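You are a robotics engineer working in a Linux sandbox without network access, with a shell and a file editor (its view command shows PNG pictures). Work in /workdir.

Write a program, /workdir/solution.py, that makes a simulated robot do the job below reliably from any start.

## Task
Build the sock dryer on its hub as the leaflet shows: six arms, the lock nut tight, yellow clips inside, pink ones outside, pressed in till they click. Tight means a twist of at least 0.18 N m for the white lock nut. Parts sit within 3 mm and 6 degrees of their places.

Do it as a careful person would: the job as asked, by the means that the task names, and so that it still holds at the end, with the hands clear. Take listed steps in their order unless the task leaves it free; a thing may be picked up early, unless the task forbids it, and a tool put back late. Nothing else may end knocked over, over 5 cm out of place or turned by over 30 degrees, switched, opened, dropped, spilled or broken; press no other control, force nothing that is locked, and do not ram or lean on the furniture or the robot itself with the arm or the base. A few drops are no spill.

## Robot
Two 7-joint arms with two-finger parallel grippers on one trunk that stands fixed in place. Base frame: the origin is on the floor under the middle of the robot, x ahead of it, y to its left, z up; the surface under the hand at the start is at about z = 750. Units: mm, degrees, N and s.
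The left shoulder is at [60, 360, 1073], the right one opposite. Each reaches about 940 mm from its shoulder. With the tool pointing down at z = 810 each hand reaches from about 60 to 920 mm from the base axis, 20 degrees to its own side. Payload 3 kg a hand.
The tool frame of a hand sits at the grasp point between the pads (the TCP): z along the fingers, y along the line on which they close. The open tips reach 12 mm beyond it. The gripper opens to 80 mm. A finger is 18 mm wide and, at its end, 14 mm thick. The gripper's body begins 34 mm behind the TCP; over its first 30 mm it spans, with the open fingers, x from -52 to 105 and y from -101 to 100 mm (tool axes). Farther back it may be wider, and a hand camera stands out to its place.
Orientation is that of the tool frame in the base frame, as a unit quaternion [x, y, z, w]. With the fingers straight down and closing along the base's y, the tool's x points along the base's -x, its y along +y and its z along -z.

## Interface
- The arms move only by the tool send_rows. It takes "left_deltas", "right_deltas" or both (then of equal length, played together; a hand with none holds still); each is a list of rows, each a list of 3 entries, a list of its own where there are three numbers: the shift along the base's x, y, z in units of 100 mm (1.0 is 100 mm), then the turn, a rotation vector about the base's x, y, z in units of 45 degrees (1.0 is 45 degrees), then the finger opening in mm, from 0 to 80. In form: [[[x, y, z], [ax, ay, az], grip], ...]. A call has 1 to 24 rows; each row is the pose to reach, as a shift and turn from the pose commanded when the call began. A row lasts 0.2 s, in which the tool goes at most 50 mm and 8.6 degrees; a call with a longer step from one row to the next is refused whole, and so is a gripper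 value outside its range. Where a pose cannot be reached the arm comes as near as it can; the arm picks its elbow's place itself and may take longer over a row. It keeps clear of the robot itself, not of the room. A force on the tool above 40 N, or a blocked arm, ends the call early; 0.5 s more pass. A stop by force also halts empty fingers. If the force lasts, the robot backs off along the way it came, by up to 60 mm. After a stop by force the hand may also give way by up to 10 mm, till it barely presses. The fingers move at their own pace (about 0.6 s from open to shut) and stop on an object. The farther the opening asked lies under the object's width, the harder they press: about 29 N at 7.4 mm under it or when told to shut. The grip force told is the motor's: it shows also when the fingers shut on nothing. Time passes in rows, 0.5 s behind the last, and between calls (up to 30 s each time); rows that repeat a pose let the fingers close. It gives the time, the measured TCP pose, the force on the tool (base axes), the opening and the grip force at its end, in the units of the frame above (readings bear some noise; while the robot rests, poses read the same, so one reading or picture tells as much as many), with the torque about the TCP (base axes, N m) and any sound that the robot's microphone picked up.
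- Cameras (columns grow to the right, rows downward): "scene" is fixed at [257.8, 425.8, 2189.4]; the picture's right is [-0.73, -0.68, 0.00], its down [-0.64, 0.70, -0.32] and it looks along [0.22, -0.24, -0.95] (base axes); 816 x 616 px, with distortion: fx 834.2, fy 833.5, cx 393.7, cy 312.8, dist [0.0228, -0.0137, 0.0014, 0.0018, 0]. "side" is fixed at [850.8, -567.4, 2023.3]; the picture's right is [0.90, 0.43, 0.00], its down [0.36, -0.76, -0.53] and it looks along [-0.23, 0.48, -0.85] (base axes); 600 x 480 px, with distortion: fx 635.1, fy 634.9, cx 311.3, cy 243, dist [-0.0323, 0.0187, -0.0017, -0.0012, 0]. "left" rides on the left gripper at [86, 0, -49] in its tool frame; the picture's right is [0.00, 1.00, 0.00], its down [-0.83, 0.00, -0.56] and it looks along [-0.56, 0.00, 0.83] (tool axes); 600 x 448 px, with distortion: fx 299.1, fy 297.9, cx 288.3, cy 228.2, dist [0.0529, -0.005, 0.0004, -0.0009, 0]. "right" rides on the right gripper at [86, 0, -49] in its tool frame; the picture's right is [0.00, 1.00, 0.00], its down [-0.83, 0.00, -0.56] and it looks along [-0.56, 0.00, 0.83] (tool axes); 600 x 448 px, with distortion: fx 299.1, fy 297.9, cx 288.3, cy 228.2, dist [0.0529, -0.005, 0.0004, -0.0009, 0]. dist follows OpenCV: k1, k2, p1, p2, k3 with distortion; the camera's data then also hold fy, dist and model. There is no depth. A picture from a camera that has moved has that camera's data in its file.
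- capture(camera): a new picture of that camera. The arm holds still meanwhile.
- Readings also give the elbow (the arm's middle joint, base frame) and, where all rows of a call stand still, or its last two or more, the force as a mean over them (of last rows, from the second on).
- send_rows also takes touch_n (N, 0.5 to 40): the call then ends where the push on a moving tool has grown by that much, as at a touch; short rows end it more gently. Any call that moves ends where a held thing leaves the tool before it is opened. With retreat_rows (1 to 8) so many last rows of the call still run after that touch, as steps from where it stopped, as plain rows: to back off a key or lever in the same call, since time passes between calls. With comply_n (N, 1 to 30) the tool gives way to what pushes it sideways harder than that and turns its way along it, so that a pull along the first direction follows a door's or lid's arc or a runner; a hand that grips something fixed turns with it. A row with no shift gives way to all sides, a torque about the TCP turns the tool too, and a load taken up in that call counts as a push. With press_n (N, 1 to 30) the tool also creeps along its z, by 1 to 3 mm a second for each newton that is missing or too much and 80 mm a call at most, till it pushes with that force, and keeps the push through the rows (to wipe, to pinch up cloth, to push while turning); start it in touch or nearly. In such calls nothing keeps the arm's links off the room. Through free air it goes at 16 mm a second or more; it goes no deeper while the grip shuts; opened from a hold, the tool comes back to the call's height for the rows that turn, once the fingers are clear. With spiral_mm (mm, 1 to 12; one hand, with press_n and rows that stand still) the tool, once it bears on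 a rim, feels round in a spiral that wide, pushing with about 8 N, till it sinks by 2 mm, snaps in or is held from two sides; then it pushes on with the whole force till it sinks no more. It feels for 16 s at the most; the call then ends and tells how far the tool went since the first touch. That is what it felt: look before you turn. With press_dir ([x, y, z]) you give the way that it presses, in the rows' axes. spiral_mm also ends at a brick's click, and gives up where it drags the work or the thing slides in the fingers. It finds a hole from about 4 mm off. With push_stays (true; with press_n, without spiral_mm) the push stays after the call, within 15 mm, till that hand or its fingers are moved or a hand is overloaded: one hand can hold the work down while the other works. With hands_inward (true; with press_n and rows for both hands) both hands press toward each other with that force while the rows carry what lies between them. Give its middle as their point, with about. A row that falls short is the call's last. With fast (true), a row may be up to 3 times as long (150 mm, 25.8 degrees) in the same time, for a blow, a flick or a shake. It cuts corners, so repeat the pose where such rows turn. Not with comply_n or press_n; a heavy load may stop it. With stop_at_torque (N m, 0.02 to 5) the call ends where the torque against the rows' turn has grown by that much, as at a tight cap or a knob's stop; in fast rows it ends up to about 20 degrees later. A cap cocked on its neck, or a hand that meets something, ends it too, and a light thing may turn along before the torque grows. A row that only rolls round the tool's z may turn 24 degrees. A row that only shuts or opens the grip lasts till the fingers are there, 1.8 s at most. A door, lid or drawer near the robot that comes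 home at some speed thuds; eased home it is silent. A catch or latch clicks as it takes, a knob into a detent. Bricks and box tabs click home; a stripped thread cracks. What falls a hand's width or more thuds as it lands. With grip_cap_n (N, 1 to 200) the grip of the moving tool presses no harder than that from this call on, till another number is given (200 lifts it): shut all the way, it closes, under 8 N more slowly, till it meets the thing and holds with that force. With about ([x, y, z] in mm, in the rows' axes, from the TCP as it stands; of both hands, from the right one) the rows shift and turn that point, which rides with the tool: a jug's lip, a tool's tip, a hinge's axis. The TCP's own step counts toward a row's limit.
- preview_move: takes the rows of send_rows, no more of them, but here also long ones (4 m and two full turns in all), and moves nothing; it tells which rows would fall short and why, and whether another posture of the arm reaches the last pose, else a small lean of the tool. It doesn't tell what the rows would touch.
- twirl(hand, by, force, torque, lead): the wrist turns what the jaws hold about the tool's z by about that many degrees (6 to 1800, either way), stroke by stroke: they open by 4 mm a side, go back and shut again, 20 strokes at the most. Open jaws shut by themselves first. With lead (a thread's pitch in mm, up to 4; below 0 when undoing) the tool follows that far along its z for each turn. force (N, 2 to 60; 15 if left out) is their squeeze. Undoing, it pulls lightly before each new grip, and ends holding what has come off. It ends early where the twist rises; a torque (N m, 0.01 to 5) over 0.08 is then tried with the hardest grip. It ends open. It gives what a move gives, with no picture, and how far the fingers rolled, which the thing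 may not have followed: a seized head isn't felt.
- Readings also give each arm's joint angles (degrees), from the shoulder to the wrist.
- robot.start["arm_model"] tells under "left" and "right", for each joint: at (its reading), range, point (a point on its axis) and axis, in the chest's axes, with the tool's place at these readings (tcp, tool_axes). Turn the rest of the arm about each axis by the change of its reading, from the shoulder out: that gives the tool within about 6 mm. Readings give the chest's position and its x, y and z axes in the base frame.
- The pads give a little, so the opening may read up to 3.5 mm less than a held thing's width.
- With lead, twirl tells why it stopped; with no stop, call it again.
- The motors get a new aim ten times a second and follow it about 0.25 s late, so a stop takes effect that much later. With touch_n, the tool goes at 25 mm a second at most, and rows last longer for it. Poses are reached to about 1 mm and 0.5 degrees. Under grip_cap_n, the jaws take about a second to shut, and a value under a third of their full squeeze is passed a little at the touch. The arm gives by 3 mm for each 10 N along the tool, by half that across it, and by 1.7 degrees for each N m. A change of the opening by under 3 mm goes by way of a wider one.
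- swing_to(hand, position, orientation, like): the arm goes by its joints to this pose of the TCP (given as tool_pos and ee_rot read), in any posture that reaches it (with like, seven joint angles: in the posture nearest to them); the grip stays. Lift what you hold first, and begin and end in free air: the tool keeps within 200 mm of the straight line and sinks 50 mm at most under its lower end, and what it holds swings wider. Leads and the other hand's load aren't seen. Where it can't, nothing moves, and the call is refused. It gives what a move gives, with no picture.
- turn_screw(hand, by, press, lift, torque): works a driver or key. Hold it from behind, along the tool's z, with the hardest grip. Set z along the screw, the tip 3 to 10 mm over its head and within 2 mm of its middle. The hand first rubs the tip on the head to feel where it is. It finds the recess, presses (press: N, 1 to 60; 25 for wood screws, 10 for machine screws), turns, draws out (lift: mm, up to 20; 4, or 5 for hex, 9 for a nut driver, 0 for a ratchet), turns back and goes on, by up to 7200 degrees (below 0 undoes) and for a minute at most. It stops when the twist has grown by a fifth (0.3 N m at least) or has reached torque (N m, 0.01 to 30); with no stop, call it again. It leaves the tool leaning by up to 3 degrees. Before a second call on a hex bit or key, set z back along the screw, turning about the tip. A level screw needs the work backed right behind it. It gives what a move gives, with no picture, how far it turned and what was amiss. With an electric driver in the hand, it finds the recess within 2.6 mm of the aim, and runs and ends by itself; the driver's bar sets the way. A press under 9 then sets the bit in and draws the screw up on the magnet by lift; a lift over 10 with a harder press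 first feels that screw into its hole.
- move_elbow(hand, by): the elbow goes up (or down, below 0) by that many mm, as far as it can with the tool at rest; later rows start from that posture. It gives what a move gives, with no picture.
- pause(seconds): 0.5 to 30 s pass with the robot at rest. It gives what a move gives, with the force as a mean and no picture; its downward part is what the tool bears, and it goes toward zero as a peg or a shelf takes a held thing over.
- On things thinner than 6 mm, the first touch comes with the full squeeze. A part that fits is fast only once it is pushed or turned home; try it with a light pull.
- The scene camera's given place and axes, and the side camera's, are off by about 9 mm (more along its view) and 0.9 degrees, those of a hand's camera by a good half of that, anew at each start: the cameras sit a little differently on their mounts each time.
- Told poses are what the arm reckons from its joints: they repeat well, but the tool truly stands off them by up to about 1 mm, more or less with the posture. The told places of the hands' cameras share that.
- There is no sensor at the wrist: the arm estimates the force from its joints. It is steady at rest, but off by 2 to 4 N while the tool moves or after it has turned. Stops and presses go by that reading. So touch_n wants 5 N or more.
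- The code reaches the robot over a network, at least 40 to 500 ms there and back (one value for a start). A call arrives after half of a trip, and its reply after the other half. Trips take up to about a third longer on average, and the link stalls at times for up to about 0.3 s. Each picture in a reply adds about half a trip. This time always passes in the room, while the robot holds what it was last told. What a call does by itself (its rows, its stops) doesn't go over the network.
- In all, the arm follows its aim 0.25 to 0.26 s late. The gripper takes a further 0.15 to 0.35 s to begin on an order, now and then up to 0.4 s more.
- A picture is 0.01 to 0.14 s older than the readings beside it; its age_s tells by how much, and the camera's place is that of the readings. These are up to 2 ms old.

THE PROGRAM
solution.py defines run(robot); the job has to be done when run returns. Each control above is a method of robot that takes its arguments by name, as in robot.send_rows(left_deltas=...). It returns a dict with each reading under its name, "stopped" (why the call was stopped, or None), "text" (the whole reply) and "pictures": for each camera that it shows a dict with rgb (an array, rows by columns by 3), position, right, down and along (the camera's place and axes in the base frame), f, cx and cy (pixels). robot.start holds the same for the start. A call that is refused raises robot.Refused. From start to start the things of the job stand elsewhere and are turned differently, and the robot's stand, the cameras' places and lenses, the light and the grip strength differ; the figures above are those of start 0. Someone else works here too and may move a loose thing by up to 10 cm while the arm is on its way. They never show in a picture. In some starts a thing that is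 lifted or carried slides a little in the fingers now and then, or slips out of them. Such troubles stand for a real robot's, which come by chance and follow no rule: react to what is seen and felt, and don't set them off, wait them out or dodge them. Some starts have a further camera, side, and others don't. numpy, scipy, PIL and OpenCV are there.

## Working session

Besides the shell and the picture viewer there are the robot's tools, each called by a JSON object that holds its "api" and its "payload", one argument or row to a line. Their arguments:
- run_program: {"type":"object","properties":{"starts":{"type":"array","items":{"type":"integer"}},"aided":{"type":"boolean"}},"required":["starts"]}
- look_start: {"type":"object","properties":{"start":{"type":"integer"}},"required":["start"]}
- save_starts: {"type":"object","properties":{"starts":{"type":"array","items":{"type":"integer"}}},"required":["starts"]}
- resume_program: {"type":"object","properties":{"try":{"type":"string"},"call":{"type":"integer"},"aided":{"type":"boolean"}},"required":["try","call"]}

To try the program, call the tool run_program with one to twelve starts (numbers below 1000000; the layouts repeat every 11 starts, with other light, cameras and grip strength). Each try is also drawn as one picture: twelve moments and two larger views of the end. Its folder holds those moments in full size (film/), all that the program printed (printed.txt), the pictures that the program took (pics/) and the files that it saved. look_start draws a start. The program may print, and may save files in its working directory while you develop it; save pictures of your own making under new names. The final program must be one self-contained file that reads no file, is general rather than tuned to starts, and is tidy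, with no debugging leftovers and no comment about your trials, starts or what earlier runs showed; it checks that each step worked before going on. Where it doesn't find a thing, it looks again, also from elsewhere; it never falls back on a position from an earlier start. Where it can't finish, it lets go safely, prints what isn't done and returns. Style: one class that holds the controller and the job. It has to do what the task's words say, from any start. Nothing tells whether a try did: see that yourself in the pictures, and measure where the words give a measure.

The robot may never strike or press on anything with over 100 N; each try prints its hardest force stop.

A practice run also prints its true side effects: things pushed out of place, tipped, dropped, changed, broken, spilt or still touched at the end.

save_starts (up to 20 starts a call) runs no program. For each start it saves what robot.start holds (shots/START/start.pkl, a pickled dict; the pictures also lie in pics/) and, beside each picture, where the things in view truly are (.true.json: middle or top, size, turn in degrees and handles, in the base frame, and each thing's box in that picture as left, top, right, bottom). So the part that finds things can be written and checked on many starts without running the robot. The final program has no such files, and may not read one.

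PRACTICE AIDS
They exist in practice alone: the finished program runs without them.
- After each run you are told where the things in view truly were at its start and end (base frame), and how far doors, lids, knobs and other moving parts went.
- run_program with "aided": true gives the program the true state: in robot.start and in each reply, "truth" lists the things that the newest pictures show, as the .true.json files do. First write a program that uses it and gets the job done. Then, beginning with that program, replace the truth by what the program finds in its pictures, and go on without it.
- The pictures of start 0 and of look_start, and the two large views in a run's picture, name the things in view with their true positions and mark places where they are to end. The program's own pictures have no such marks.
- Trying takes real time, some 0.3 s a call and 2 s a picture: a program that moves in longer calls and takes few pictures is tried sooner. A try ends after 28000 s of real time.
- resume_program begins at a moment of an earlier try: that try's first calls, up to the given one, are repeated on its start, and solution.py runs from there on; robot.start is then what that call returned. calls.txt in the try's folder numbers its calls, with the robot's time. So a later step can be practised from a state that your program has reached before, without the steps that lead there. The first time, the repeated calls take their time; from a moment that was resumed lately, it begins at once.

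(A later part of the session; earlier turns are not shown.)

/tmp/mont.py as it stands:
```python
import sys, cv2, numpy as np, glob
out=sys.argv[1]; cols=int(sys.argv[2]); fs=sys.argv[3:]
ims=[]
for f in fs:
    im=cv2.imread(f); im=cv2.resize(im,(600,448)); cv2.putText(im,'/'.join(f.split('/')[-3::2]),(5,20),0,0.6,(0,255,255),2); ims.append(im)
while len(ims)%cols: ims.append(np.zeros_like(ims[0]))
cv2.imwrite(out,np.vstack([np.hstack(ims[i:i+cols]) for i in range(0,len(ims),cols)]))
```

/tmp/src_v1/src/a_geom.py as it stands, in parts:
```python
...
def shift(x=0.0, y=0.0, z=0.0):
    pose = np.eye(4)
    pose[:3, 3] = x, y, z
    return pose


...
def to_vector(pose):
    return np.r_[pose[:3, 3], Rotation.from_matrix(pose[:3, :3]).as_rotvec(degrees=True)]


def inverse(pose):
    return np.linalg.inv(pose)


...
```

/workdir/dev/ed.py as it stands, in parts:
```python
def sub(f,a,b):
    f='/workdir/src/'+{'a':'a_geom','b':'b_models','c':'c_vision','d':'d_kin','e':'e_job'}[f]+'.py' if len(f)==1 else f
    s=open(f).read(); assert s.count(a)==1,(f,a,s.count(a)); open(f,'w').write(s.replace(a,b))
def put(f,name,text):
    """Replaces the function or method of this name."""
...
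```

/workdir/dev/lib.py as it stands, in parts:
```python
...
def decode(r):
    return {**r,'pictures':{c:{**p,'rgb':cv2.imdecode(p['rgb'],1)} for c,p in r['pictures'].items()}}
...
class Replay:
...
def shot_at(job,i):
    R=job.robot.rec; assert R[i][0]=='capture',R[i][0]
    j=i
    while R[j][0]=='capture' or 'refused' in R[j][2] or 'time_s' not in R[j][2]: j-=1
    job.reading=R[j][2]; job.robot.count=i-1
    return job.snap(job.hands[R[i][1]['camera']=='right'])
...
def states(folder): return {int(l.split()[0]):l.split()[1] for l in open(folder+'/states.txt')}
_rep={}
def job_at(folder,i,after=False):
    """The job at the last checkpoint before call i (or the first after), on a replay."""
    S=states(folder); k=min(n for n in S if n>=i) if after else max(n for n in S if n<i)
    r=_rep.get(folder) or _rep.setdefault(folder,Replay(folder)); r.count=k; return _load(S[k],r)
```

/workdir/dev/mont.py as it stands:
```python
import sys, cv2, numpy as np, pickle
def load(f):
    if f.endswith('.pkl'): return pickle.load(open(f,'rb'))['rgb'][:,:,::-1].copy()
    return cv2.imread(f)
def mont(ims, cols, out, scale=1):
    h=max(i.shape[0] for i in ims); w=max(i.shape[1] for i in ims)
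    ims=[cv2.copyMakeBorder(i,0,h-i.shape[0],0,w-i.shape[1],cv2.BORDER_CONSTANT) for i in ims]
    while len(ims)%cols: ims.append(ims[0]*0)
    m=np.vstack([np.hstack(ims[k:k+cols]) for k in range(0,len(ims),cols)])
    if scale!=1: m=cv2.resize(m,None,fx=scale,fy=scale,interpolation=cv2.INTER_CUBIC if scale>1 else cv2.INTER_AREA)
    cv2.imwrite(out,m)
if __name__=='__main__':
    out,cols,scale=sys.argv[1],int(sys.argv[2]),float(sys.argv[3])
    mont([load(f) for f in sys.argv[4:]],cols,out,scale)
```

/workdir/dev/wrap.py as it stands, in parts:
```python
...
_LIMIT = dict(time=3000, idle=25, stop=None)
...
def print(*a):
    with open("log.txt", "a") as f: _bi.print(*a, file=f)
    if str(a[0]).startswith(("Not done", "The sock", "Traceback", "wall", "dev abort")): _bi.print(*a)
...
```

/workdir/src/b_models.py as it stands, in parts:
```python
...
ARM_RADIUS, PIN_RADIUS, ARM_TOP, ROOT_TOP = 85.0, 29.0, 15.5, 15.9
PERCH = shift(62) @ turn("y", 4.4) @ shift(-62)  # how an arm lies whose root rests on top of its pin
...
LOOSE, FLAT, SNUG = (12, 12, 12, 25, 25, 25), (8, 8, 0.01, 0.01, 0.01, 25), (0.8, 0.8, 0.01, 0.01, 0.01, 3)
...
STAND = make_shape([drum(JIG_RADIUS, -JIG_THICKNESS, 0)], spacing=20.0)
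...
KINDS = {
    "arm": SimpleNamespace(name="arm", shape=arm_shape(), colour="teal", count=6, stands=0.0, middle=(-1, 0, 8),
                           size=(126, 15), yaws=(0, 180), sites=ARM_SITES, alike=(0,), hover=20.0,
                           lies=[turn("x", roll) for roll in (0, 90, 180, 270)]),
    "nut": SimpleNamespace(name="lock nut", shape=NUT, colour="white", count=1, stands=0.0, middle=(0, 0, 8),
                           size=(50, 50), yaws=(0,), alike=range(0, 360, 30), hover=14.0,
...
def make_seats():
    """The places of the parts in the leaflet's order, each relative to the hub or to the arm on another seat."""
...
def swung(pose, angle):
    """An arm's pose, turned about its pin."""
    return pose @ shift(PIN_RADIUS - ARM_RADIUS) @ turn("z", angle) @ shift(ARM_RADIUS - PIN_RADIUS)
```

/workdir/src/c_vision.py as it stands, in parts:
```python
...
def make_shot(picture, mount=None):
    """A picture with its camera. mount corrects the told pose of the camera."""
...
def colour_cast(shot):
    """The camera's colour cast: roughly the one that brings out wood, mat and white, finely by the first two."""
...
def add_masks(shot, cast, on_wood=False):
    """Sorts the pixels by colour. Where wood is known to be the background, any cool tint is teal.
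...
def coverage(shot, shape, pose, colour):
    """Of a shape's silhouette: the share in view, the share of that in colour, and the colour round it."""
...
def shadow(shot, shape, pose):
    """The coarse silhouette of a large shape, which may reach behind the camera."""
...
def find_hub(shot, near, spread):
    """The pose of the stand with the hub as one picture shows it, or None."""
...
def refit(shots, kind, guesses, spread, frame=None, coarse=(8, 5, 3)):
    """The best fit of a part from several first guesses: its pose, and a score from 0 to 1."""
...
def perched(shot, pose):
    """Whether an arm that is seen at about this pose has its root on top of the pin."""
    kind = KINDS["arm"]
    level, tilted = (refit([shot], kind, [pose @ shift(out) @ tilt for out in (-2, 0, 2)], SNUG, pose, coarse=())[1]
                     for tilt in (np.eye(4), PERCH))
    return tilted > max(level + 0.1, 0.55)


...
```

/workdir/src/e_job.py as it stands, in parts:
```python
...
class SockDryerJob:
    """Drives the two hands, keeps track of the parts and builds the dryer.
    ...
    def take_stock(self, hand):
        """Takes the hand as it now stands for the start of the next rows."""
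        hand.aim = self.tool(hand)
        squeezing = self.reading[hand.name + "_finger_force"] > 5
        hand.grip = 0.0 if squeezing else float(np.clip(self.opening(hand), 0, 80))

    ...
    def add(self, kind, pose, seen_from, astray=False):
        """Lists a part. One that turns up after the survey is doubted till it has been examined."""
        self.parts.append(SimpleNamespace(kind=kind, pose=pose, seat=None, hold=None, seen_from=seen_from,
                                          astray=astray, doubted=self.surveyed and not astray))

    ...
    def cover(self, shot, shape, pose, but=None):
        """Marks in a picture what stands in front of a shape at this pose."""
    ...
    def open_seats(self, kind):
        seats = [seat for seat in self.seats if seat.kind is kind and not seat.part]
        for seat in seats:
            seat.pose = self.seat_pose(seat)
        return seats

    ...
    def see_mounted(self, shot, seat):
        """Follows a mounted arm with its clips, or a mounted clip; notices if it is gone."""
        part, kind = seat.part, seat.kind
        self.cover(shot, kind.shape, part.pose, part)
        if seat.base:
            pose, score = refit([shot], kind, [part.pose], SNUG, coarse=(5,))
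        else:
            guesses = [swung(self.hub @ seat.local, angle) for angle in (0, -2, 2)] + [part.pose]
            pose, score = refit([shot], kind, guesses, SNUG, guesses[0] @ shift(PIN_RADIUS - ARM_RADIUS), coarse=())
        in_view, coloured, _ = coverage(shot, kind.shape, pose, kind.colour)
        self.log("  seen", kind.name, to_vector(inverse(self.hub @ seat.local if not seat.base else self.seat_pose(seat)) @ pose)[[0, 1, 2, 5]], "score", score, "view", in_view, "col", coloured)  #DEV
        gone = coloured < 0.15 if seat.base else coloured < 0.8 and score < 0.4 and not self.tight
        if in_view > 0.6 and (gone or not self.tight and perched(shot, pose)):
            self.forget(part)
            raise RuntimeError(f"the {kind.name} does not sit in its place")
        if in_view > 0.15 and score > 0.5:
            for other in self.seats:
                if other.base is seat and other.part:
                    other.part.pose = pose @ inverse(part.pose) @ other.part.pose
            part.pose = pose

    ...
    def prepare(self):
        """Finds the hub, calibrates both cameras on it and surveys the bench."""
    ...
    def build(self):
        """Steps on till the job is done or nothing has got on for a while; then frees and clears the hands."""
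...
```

```bash
cd /workdir; cat dev/ed.py; cat > /tmp/t1.py <<'E'
exec(open('/workdir/dev/lib.py').read())
def load(f):
    p=json.load(open(f[:-4]+'.json')); p['rgb']=cv2.imread(f)[:,:,::-1].copy(); s=make_shot(p); add_masks(s,np.nan_to_num(colour_cast(s))); return s
kind=KINDS['arm']
for f in ['171_left']:
    s=load(f'/workdir/runs/054_start146/pics/{f}.png')
    jig=find_hub(s,np.array([670,-100,828.]),25); print(to_vector(jig))
    s.stand=shadow(s,STAND,jig); add_masks(s,np.nan_to_num(colour_cast(s)),cv2.erode(s.stand,np.ones((9,9),np.uint8))>0)
    for seat in make_seats()[:6]:
        g=[swung(jig@seat.local,a) for a in (0,-2,2)]
        pose,score=refit([s],kind,g,SNUG,g[0]@shift(PIN_RADIUS-ARM_RADIUS),coarse=())
        print(pose[:2,3].round(),round(score,2),np.round(coverage(s,kind.shape,pose,'teal'),2),to_vector(inverse(g[0])@pose))
        for tilt in (np.eye(4),PERCH):
            print('   ',np.array([refit([s],kind,[pose@shift(o)@tilt],SNUG,pose,coarse=())[1] for o in range(-10,21,2)]))
E
python3 /tmp/t1.py
python3 - <<'E'
import glob,json,numpy as np,collections
hubs=[(670,100),(520,50),(670,-50),(670,-100),(670,50),(620,-100),(570,-50),(420,50),(720,-100),(620,-50),(670,-50)]
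for d in sorted(glob.glob('/workdir/runs/04[78]_*')+glob.glob('/workdir/runs/05[24]_*')):
    n=int(d.split('start')[1]); h=hubs[n%11]; out=[]
    for f in sorted(glob.glob(d+'/pics/*t.json')):
        p=json.load(open(f)); x,y,z=p['position']
        r=np.hypot(x-h[0],y-h[1])
        if z<882 and r<230 and z>850: out.append((f.split('/')[-1][:5],round(r),round(z)))
    print(d[-12:],n%11,out)
E
```

```text
def sub(f,a,b):
    f='/workdir/src/'+{'a':'a_geom','b':'b_models','c':'c_vision','d':'d_kin','e':'e_job'}[f]+'.py' if len(f)==1 else f
    s=open(f).read(); assert s.count(a)==1,(f,a,s.count(a)); open(f,'w').write(s.replace(a,b))
def put(f,name,text):
    """Replaces the function or method of this name."""
    import ast
    f='/workdir/src/'+{'a':'a_geom','b':'b_models','c':'c_vision','d':'d_kin','e':'e_job'}[f]+'.py'
    s=open(f).read(); L=s.splitlines(True)
    n=[x for x in ast.walk(ast.parse(s)) if isinstance(x,ast.FunctionDef) and x.name==name]; assert len(n)==1,(name,len(n)); n=n[0]
    a=min([n.lineno]+[d.lineno for d in n.decorator_list])-1; b=n.end_lineno
    if not text.strip():
        while b<len(L) and not L[b].strip(): b+=1
        open(f,'w').write(''.join(L[:a]+L[b:]).rstrip('\n')+'\n')
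    else: open(f,'w').write(''.join(L[:a])+text.strip('\n')+'\n'+''.join(L[b:]))
[674.17 -99.29 836.74   0.56  -0.21  28.48]
[749. -59.] 0.91 [1.   0.98 0.  ] [-0.23 -0.31 -0.   -0.    0.   -0.69]
    [0.39 0.4  0.45 0.48 0.9  0.91 0.9  0.51 0.51 0.4  0.35 0.35 0.35 0.31 0.3  0.26]
    [0.39 0.4  0.44 0.69 0.8  0.78 0.71 0.5  0.46 0.39 0.35 0.36 0.31 0.32 0.29 0.23]
[677. -15.] 0.85 [1.   0.94 0.  ] [-0.77 -0.96 -0.    0.    0.   -1.08]
    [0.47 0.45 0.54 0.58 0.82 0.85 0.84 0.5  0.51 0.44 0.41 0.4  0.37 0.36 0.35 0.29]
    [0.44 0.46 0.5  0.72 0.75 0.75 0.51 0.44 0.42 0.35 0.36 0.34 0.29 0.26 0.21 0.2 ]
[601. -56.] 0.69 [1.  0.9 0. ] [ 0.17  1.31 -0.    0.    0.    0.91]
    [0.34 0.38 0.45 0.49 0.67 0.69 0.66 0.47 0.37 0.34 0.31 0.29 0.29 0.26 0.25 0.24]
    [0.42 0.45 0.5  0.61 0.6  0.57 0.44 0.33 0.3  0.27 0.2  0.19 0.17 0.17 0.16 0.15]
[ 599. -140.] 0.77 [1.   0.95 0.  ] [ 0.43 -0.51 -0.    0.    0.   -0.93]
    [0.39 0.47 0.51 0.55 0.78 0.8  0.79 0.62 0.61 0.57 0.5  0.48 0.42 0.38 0.34 0.32]
    [0.47 0.51 0.65 0.66 0.68 0.66 0.61 0.53 0.51 0.47 0.42 0.4  0.34 0.31 0.3  0.29]
[ 670. -185.] 0.36 [1.   0.81 0.08] [ 0.61 -1.98  0.    0.    0.   -2.16]
    [0.27 0.29 0.3  0.33 0.33 0.36 0.4  0.46 0.46 0.53 0.71 0.72 0.58 0.39 0.37 0.32]
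    [0.29 0.28 0.33 0.34 0.34 0.4  0.41 0.42 0.55 0.56 0.53 0.47 0.37 0.26 0.26 0.22]
[ 746. -144.] 0.74 [1.   0.92 0.  ] [-0.41 -0.79 -0.   -0.    0.   -0.82]
    [0.38 0.39 0.43 0.48 0.71 0.72 0.73 0.41 0.44 0.38 0.35 0.33 0.28 0.27 0.24 0.24]
    [0.37 0.42 0.45 0.59 0.65 0.64 0.41 0.38 0.36 0.31 0.32 0.26 0.21 0.17 0.14 0.16]
047_start104 5 [('043_l', 214, 854), ('096_r', 191, 853)]
047_start105 6 [('139_r', 151, 874)]
047_start106 7 []
047_start107 8 [('333_r', 203, 879)]
047_start108 9 []
047_start109 10 [('043_r', 194, 853), ('063_l', 190, 853)]
047_start110 0 [('119_l', 202, 853), ('354_l', 191, 878)]
047_start111 1 [('134_l', 213, 871)]
047_start112 2 [('174_l', 39, 874)]
047_start113 3 []
047_start114 4 [('144_r', 111, 871)]
047_start117 7 [('134_l', 37, 874)]
048_start115 5 [('042_l', 215, 853), ('140_l', 202, 874)]
048_start116 6 []
048_start118 8 [('167_r', 110, 872), ('313_r', 204, 877)]
048_start119 9 []
048_start120 10 [('048_r', 198, 853), ('067_l', 190, 853)]
048_start121 0 [('121_l', 200, 853), ('368_l', 192, 877)]
048_start122 1 [('102_l', 213, 871)]
048_start123 2 [('174_l', 38, 875)]
048_start124 3 []
048_start125 4 [('147_r', 88, 871), ('270_l', 132, 878)]
048_start126 5 [('048_l', 215, 853), ('145_l', 219, 858)]
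048_start128 7 []
052_start127 6 []
052_start129 8 []
052_start130 9 []
052_start131 10 [('050_r', 197, 853), ('069_l', 189, 853), ('201_r', 169, 868)]
052_start132 0 [('118_l', 199, 853), ('344_l', 193, 877)]
052_start133 1 [('108_l', 215, 871)]
052_start134 2 [('182_l', 39, 875)]
052_start135 3 []
052_start136 4 [('144_r', 112, 871)]
052_start137 5 [('043_l', 215, 854), ('146_l', 190, 861)]
052_start138 6 [('140_r', 150, 874)]
052_start139 7 []
054_start140 8 [('163_r', 111, 871), ('351_r', 204, 877)]
054_start141 9 []
054_start142 10 [('045_r', 194, 853), ('064_l', 188, 853)]
054_start143 0 [('132_l', 200, 853), ('368_l', 194, 877)]
054_start144 1 [('114_l', 215, 871)]
054_start145 2 [('131_l', 110, 868), ('145_l', 39, 875)]
054_start146 3 [('083_l', 38, 868), ('090_l', 38, 868), ('092_l', 33, 868), ('098_l', 33, 868), ('105_l', 36, 868)]
054_start147 4 [('160_r', 110, 872)]
054_start148 5 [('042_l', 216, 853)]
054_start149 6 [('141_r', 152, 874)]
054_start150 7 []
054_start151 8 [('287_r', 202, 878)]
```

```bash
cd /workdir; nproc; python3 - <<'E'
exec(open('dev/ed.py').read())
put('c','perched','''
def off_pin(shot, pose):
    """Whether an arm that is taken to be at this pose has its root on top of the pin, or short of it."""
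    kind = KINDS["arm"]
    near = [shift(out) for out in (-2, 0, 2)]
    amiss = [shift(out) @ PERCH for out in (-8, -5, -2, 0, 2, 5, 8)] + [shift(out) for out in (10, 13, 16)]
    seated, astray = (refit([shot], kind, pose @ np.array(changes), SNUG, pose, coarse=())[1]
                      for changes in (near, amiss))
    return astray > max(seated + 0.1, 0.55)
''')
sub('e','not self.tight and perched(shot, pose)','not self.tight and off_pin(shot, pose)')
E
grep -n "perched" src/*.py
cat > /tmp/t2.py <<'E'
exec(open('/workdir/dev/lib.py').read())
folder=sys.argv[1]; kind=KINDS['arm']
S=sorted(states(folder)); r=Replay(folder); _rep[folder]=r
out=[]
for i,(n,k,rr) in enumerate(r.rec):
    if n=='twirl': break
    if n!='capture' or i<=S[1]: continue
    try: job=job_at(folder,i,after=True); before=job_at(folder,i)
    except Exception as e: continue
    if not job.surveyed: continue
    seats=[s for s,b in zip(job.seats[:6],before.seats[:6]) if s.part and (i in S)]
    if not seats: continue
    shot=shot_at(job,i)
    for s in seats:
        job.cover(shot,kind.shape,s.part.pose,s.part); pose=s.part.pose
        if coverage(shot,kind.shape,pose,'teal')[0]<=0.6: continue
        near=[shift(o) for o in (-2,0,2)]; old=[shift(o)@PERCH for o in (-2,0,2)]; new=[shift(o)@PERCH for o in (-8,-5,5,8)]+[shift(o) for o in (10,13,16)]
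        a,b,c=(refit([shot],kind,pose@np.array(ch),SNUG,pose,coarse=())[1] for ch in (near,old,new))
        out.append((round(c-a,2),i,round(a,2),round(b,2),round(c,2)))
print(folder[-12:],len(out),sorted(out)[-2:])
E
time (ls -d runs/047_* runs/052_* | timeout 200 xargs -P 8 -n 1 python3 /tmp/t2.py 2>&1 | sed 's/np.float64//g' | tail -40)
```

```text
2
047_start107 15 [((-0.12), 128, (0.68), (0.57), (0.56)), ((-0.09), 128, (0.69), (0.59), (0.61))]
047_start111 17 [((-0.07), 129, (0.69), (0.61), (0.62)), ((-0.04), 129, (0.68), (0.62), (0.64))]
047_start109 17 [((-0.16), 110, (0.75), (0.61), (0.59)), ((-0.09), 110, (0.69), (0.57), (0.6))]
047_start108 15 [((-0.09), 119, (0.7), (0.6), (0.61)), ((-0.09), 119, (0.71), (0.61), (0.62))]
047_start106 20 [((-0.1), 118, (0.7), (0.59), (0.6)), ((-0.08), 118, (0.67), (0.58), (0.6))]
047_start104 20 [((-0.14), 137, (0.74), (0.59), (0.6)), ((-0.11), 137, (0.73), (0.58), (0.62))]
047_start105 17 [((-0.09), 108, (0.7), (0.6), (0.6)), ((-0.08), 108, (0.66), (0.56), (0.58))]
047_start110 19 [((-0.11), 130, (0.71), (0.59), (0.6)), ((-0.07), 130, (0.7), (0.62), (0.62))]
047_start113 14 [((-0.17), 108, (0.82), (0.67), (0.65)), ((-0.13), 108, (0.72), (0.59), (0.59))]
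052_start129 10 [((-0.23), 154, (0.71), (0.32), (0.48)), ((-0.12), 154, (0.48), (0.21), (0.36))]
047_start114 17 [((-0.11), 106, (0.67), (0.54), (0.56)), ((-0.07), 106, (0.68), (0.59), (0.61))]
047_start112 16 [((-0.11), 149, (0.69), (0.57), (0.58)), ((-0.09), 149, (0.7), (0.6), (0.61))]
047_start117 18 [((-0.16), 111, (0.73), (0.56), (0.57)), ((-0.13), 111, (0.7), (0.57), (0.58))]
052_start127 18 [((-0.1), 108, (0.7), (0.58), (0.6)), ((-0.08), 108, (0.68), (0.58), (0.6))]
052_start130 17 [((-0.07), 120, (0.65), (0.56), (0.58)), ((-0.06), 120, (0.68), (0.6), (0.62))]
052_start131 16 [((-0.16), 143, (0.7), (0.53), (0.54)), ((-0.16), 143, (0.79), (0.74), (0.63))]
052_start132 15 [((-0.13), 129, (0.77), (0.71), (0.64)), ((-0.12), 129, (0.75), (0.6), (0.63))]
052_start133 16 [((-0.15), 110, (0.76), (0.58), (0.61)), ((-0.08), 110, (0.72), (0.64), (0.64))]
052_start135 14 [((-0.12), 148, (0.68), (0.57), (0.55)), ((-0.1), 148, (0.71), (0.61), (0.6))]
052_start134 18 [((-0.13), 156, (0.69), (0.63), (0.56)), ((-0.13), 156, (0.72), (0.58), (0.59))]
052_start136 16 [((-0.1), 106, (0.69), (0.58), (0.59)), ((-0.07), 106, (0.65), (0.57), (0.57))]
052_start138 16 [((-0.13), 106, (0.69), (0.55), (0.56)), ((-0.11), 106, (0.68), (0.58), (0.57))]
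052_start137 19 [((-0.14), 109, (0.72), (0.56), (0.58)), ((-0.12), 109, (0.65), (0.55), (0.53))]
052_start139 17 [((-0.08), 109, (0.7), (0.61), (0.62)), ((-0.07), 109, (0.69), (0.61), (0.62))]
real	0m59.055s
user	1m43.859s
sys	0m5.263s
```

```bash
cd /workdir; cat dev/build.py; cat dev/wrap.py | cut -c1-200
```

```text
"""build.py [final | extra files...]: writes solution.py"""
import sys,glob
final='final' in sys.argv
text=''.join(open(f).read() for f in sorted(glob.glob('/workdir/src/*.py')))
if final:
    text=''.join(l for l in text.splitlines(True) if '#DEV' not in l)
else:
    text+=open('/workdir/dev/wrap.py').read()+''.join(open(f).read() for f in sys.argv[1:])
open('/workdir/solution.py','w').write(text); compile(text,'s','exec'); print(len(text.splitlines()),'lines')


# ---- development only
import pickle as _pickle, time as _time, traceback as _tb, io as _io, base64 as _b64, zlib as _zlib
np.set_printoptions(suppress=True, linewidth=220, precision=2)
_LIMIT = dict(time=3000, idle=25, stop=None)
import builtins as _bi
def print(*a):
    with open("log.txt", "a") as f: _bi.print(*a, file=f)
    if str(a[0]).startswith(("Not done", "The sock", "Traceback", "wall", "dev abort")): _bi.print(*a)
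class _Abort(BaseException): pass
def _log(self, *a):
    print("[%d %.0fs]" % (getattr(self.robot, "count", 0), self.reading["time_s"]), *[round(float(x), 2) if isinstance(x, (float, np.floating)) else x for x in a])
def _shared():
    t = {"k" + n: k for n, k in KINDS.items()}
    t.update({"s%s%d" % (n, i): s for n, k in KINDS.items() for i, s in enumerate(k.sites)})
    return t
def _dump(job):
    ids = {id(v): k for k, v in _shared().items()}
    class P(_pickle.Pickler):
        def persistent_id(self, o): return ids.get(id(o))
    f = _io.BytesIO(); d = {k: v for k, v in vars(job).items() if k not in ("robot", "latest", "log")}
    d["reading"] = {k: v for k, v in job.reading.items() if k not in ("pictures", "truth", "arm_model")}
    P(f).dump(d)
    return _b64.b64encode(_zlib.compress(f.getvalue())).decode()
def _load(text, robot):
    class U(_pickle.Unpickler):
        def persistent_load(self, k): return _shared()[k]
    job = SockDryerJob.__new__(SockDryerJob); vars(job).update(U(_io.BytesIO(_zlib.decompress(_b64.b64decode(text)))).load())
    job.robot = robot
    for h in job.hands: vars(h).setdefault("stops", 0)
    return job
_seen = dict(best=0, idle=0)
def _checkpoint(self):
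    with open("states.txt", "a") as f: f.write("%d %s\n" % (self.robot.count, _dump(self)))
    n = sum(s.part is not None for s in self.seats) + self.corrections
    _seen.update(idle=0 if n > _seen["best"] else _seen["idle"] + 1, best=max(n, _seen["best"]))
    if self.reading["time_s"] > _LIMIT["time"] or _seen["idle"] > _LIMIT["idle"] or _LIMIT["stop"] and _LIMIT["stop"](self, n): raise _Abort("dev abort at %d mounted" % n)
SockDryerJob.log, SockDryerJob.checkpoint = _log, _checkpoint
class Recorder:
    def __init__(self, robot):
        self._r, self.start, self.Refused, self.count = robot, robot.start, robot.Refused, 0
        self._f = open("record.pk", "wb"); self._put("start", {}, robot.start)
    def _put(self, name, kw, r):
        r = dict(r)
        r["pictures"] = {c: {**p, "rgb": cv2.imencode(".png", np.ascontiguousarray(p["rgb"]), [cv2.IMWRITE_PNG_COMPRESSION, 1])[1]} for c, p in (r.get("pictures") or {}).items()}
        _pickle.dump((name, kw, r), self._f); self._f.flush()
    def __getattr__(self, name):
        def call(**kw):
            self.count += 1
            try: r = getattr(self._r, name)(**kw)
            except self.Refused as e:
                self._put(name, kw, {"refused": str(e)}); raise
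            self._put(name, kw, r)
            skip = ("left_", "right_", "chest", "time_s", "stops so far", "left joints", "right joints", "stopped")
            extra = [l for l in r["text"].split("\n") if not l.startswith(skip)]
            if name != "capture" and (extra or r["stopped"]): print("    [%d] %s:" % (self.count, name), (r["stopped"] or "").split(";")[0], "|", " | ".join(extra)[:300])
            return r
        return call
_run = globals().get("run")
def run(robot):
    t = _time.time()
    try: _run(Recorder(robot))
    except _Abort as e: print(e)
    except Exception: print(_tb.format_exc())
    print("wall", round(_time.time() - t), "cpu", round(_time.process_time()))
```

```bash
cd /workdir; cat dev/mkfirst.py; cut -c1-160 dev/x_go.py
```

```text
"""mkfirst.py START: writes dev/x_go.py for a resume at call 1 that replays the whole job"""
import sys,pickle,zlib,base64
s=pickle.load(open('/workdir/shots/%s/start.pkl'%sys.argv[1],'rb')); s.pop('truth',None)
open('/workdir/dev/x_go.py','w').write('''
def _run(robot):
    first = robot.start
    robot.start = _pickle.loads(_zlib.decompress(_b64.b64decode(%r)))
    def once(**kw):
        del robot.send_rows; robot.count += 1; robot._put("send_rows", kw, first); return first
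    robot.send_rows = once
    SockDryerJob(robot).build()
'''%base64.b64encode(zlib.compress(pickle.dumps(s))).decode())

def _run(robot):
    job = _load('eJzlfAdYE0v3d2iiiNeKcq3YK70LZFe9iFIFREFFDBBIQgkmAQFRUZEiEQtBRVFBvBawYVcwu4KoYENRqiBVpQlYECvfVi4qyL7ie+//fm8enuzumd+cOWXmzJnZCcHSMc6ONOyzRjRFKMt
    job.build()
_LIMIT["stop"] = lambda job, n: n >= 7
_LIMIT["idle"] = 8
```

{"api": "save_starts", "payload": {
  "starts": [146]
}}

```text
shots/146: start.pkl, pics/000_scene.true.json, pics/000_right.true.json, pics/000_left.true.json, pics/000_side.true.json
```

```bash
cd /workdir; python3 - <<'E'
import sys,pickle,zlib,base64
s=pickle.load(open('/workdir/shots/146/start.pkl','rb')); s.pop('truth',None)
open('/workdir/dev/x_go.py','w').write('''
def _run(robot):
    now = robot.start
    robot.start = _pickle.loads(_zlib.decompress(_b64.b64decode(%r)))
    job = SockDryerJob(robot); job.reading = now
    for h in job.hands: job.take_stock(h)
    KINDS["arm"].count = 0
    job.prepare()
    KINDS["arm"].count = 6
    for seat in job.open_seats(KINDS["arm"]):
        job.add(KINDS["arm"], seat.pose, 0); p = job.parts[-1]; p.doubted = False; p.seat, seat.part = seat, p
    job.build()
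_LIMIT["stop"] = lambda job, n: job.stage is KINDS["nut"]
_LIMIT["idle"] = 10
'''%base64.b64encode(zlib.compress(pickle.dumps(s))).decode())
E
python3 dev/build.py dev/x_go.py
```

```text
2217 lines
```

{"api": "resume_program", "payload": {
  "try": "054_start146",
  "call": 138
}}

```text
start 146: the program ran to its end; ended at 465 s after 57 calls; force stops 0; side effects: none; picture: runs/056_start146/film.png
truly, at the start (base frame, mm): teal dryer arm middle [706.0, 92.0, 758.0], turned -147.0 degrees; teal dryer arm middle [556.0, 161.0, 758.0], turned -176.0 degrees; teal dryer arm middle [552.0, 248.0, 758.0], turned -167.0 degrees; teal dryer arm middle [767.0, 188.0, 758.0], turned -168.0 degrees; teal dryer arm middle [602.0, 328.0, 758.0], turned -175.0 degrees; teal dryer arm middle [785.0, 308.0, 758.0], turned -34.0 degrees; yellow swivel clip middle [507.0, -249.0, 788.0], turned -14.0 degrees; yellow swivel clip middle [508.0, -294.0, 788.0], turned -3.0 degrees; yellow swivel clip middle [509.0, -339.0, 788.0], turned 8.0 degrees; yellow swivel clip middle [553.0, -248.0, 788.0], turned -11.0 degrees; yellow swivel clip middle [554.0, -293.0, 788.0], turned 0.0 degrees; yellow swivel clip middle [555.0, -338.0, 788.0], turned 11.0 degrees; pink swivel clip middle [654.0, -381.0, 788.0], turned -2.0 degrees; pink swivel clip middle [664.0, -425.0, 788.0], turned 9.0 degrees; pink swivel clip middle [674.0, -469.0, 788.0], turned 20.0 degrees; pink swivel clip middle [699.0, -371.0, 788.0], turned 1.0 degrees
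truly, at the end (base frame, mm): teal dryer arm middle [742.0, -144.0, 836.0], turned -32.0 degrees; teal dryer arm middle [597.0, -58.0, 836.0], turned 150.0 degrees; teal dryer arm middle [673.0, -17.0, 836.0], turned 88.0 degrees; teal dryer arm middle [596.0, -141.0, 836.0], turned -152.0 degrees; teal dryer arm middle [744.0, -60.0, 836.0], turned 28.0 degrees; teal dryer arm middle [667.0, -185.0, 836.0], turned -92.0 degrees; yellow swivel clip middle [507.0, -249.0, 788.0], turned -14.0 degrees; yellow swivel clip middle [508.0, -294.0, 788.0], turned -3.0 degrees; yellow swivel clip middle [509.0, -339.0, 788.0], turned 8.0 degrees; yellow swivel clip middle [553.0, -248.0, 788.0], turned -11.0 degrees; yellow swivel clip middle [554.0, -293.0, 788.0], turned 0.0 degrees; yellow swivel clip middle [555.0, -338.0, 788.0], turned 11.0 degrees; pink swivel clip middle [654.0, -381.0, 788.0], turned -2.0 degrees; pink swivel clip middle [664.0, -425.0, 788.0], turned 9.0 degrees; pink swivel clip middle [674.0, -469.0, 788.0], turned 20.0 degrees; pink swivel clip middle [699.0, -371.0, 788.0], turned 1.0 degrees
dev abort at 6 mounted
wall 196 cpu 24
```

```bash
cd /workdir; cp dev/old/final_v10.py solution.py; grep -v "found\|again" runs/056_start146/log.txt | cut -c1-190 | tail -50
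```

```text
[12 355s] calibrated left 4 [ 85.87   0.07 -48.86 -26.76 -26.82  87.13] [-0.59  0.3  -0.23] [-4.32  0.17  9.64 -0.31  0.44 -0.26] [ 670.22 -100.04  827.91    0.      0.     28.95] [0.   0.  
[17 367s] elbow left [[-25.0, -59.0, -0.0, 142.0, 0.0, 97.0, -25.0], [18.0, -66.0, -21.0, 140.0, -20.0, 103.0, 5.0]] [  29.85 -206.86   36.05]
[27 391s] calibrated right 4 [ 86.09   0.07 -48.5  -26.74 -26.76  87.07] [ 0.89  0.14 -0.05] [-0.54  2.8   5.99 -0.47 -0.03  0.43] [ 671.   -100.12  828.06    0.      0.     28.83] [-0.78  0
[31 400s] jig [ 670.22 -100.04  828.      0.      0.     28.95] leaflet [ 933.15 -111.98  750.      0.     -0.      0.64]
[33 405s]   hub [-0.11 -0.75  0.17] score 0.73 view 0.52
[33 405s]   yaw -0.14
[33 405s]   seen arm [ 0.   -0.56  0.   -0.94] score 0.8 view 1.0 col 0.97
[33 405s]   seen arm [-0.56 -1.16  0.   -1.35] score 0.7 view 0.93 col 0.94
[33 405s]   seen arm [ 0.1   1.27 -0.    0.84] score 0.71 view 0.94 col 0.92
[33 405s]   seen arm [ 0.57 -0.66 -0.   -1.04] score 0.91 view 1.0 col 0.98
[33 405s]   seen arm [ 0.21 -2.26  0.   -2.79] score 0.35 view 0.94 col 0.84
Planning anew: the arm does not sit in its place.
[35 409s] look [ 668. -184.  828.] [1, 0, 0, 0]
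[42 429s] EXAMINED arm [ 665. -202.  840.] [ 666.06 -196.59  828.26    0.65   -1.02  -93.87] score 0.88 0.88
[42 429s] PICK arm right [ 666. -197.  828.    1.   -1.  -94.] site (-24, 0, 11.7) [0. 1. 0.] lean 1 twist 0 cost 8
[45 444s]   hover [-0.2   0.07  0.   -0.    0.   -0.02] d 107.58 known True
[46 448s]   grip 13.3 38.8 [ 2.  -0.7 -0.6] [ 0.66  0.39 -0.02 -0.08 -0.03 -0.04]
[47 450s]   to seat [ 668. -186.] cost 8
[49 451s]   load [-0.52  0.03  0.27 -0.17 -0.22 -0.05] score 0.7 merit 0.59 0.59
[49 451s]   hub [-0.08 -0.26 -0.12] score 0.83 view 0.1
[51 454s]   load [ 0.03 -0.03 -0.02 -0.09  0.08  0.02] score 0.77 merit 0.74 0.74
[51 454s]   hub [-0.11 -0.75 -1.14] score 0.0 view 0.03
[52 458s]   insert [-0.01  0.1  -0.26] F [1.  1.  6.5] 
[55 461s]   seen arm [-0.38 -1.78  0.   -1.28] score 0.9 view 0.92 col 0.97
[57 464s]   hub [ 0.33 -0.37  0.22] score 0.73 view 0.61
[57 464s]   yaw -0.1
[57 464s]   seen arm [ 0.23 -0.47  0.   -0.75] score 0.7 view 0.93 col 0.93
[57 464s]   seen arm [-0.39 -1.29  0.   -1.55] score 0.79 view 1.0 col 0.96
[57 464s]   seen arm [ 0.07  1.04 -0.    0.81] score 0.7 view 0.93 col 0.91
[57 464s]   seen arm [ 0.11 -0.68 -0.   -1.12] score 0.84 view 0.94 col 0.91
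[57 464s]   seen arm [ 0.31 -1.38  0.   -1.34] score 0.92 view 1.0 col 0.97
[57 464s]   seen arm [-0.25 -0.66 -0.   -0.89] score 0.71 view 0.94 col 0.93
dev abort at 6 mounted
wall 196 cpu 24
```

```bash
cd /workdir; python3 dev/build.py final; awk 'length>120' solution.py; diff dev/old/final_v10.py solution.py; cp solution.py dev/old/final_v11.py; cp -r src dev/old/src_v11
```

```text
2108 lines
639,640c639,640
< def perched(shot, pose):
<     """Whether an arm that is seen at about this pose has its root on top of the pin."""
---
> def off_pin(shot, pose):
>     """Whether an arm that is taken to be at this pose has its root on top of the pin, or short of it."""
642,644c642,646
<     level, tilted = (refit([shot], kind, [pose @ shift(out) @ tilt for out in (-2, 0, 2)], SNUG, pose, coarse=())[1]
<                      for tilt in (np.eye(4), PERCH))
<     return tilted > max(level + 0.1, 0.55)
---
>     near = [shift(out) for out in (-2, 0, 2)]
>     amiss = [shift(out) @ PERCH for out in (-8, -5, -2, 0, 2, 5, 8)] + [shift(out) for out in (10, 13, 16)]
>     seated, astray = (refit([shot], kind, pose @ np.array(changes), SNUG, pose, coarse=())[1]
>                       for changes in (near, amiss))
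>     return astray > max(seated + 0.1, 0.55)
1622c1624
<         if in_view > 0.6 and (gone or not self.tight and perched(shot, pose)):
---
>         if in_view > 0.6 and (gone or not self.tight and off_pin(shot, pose)):
```

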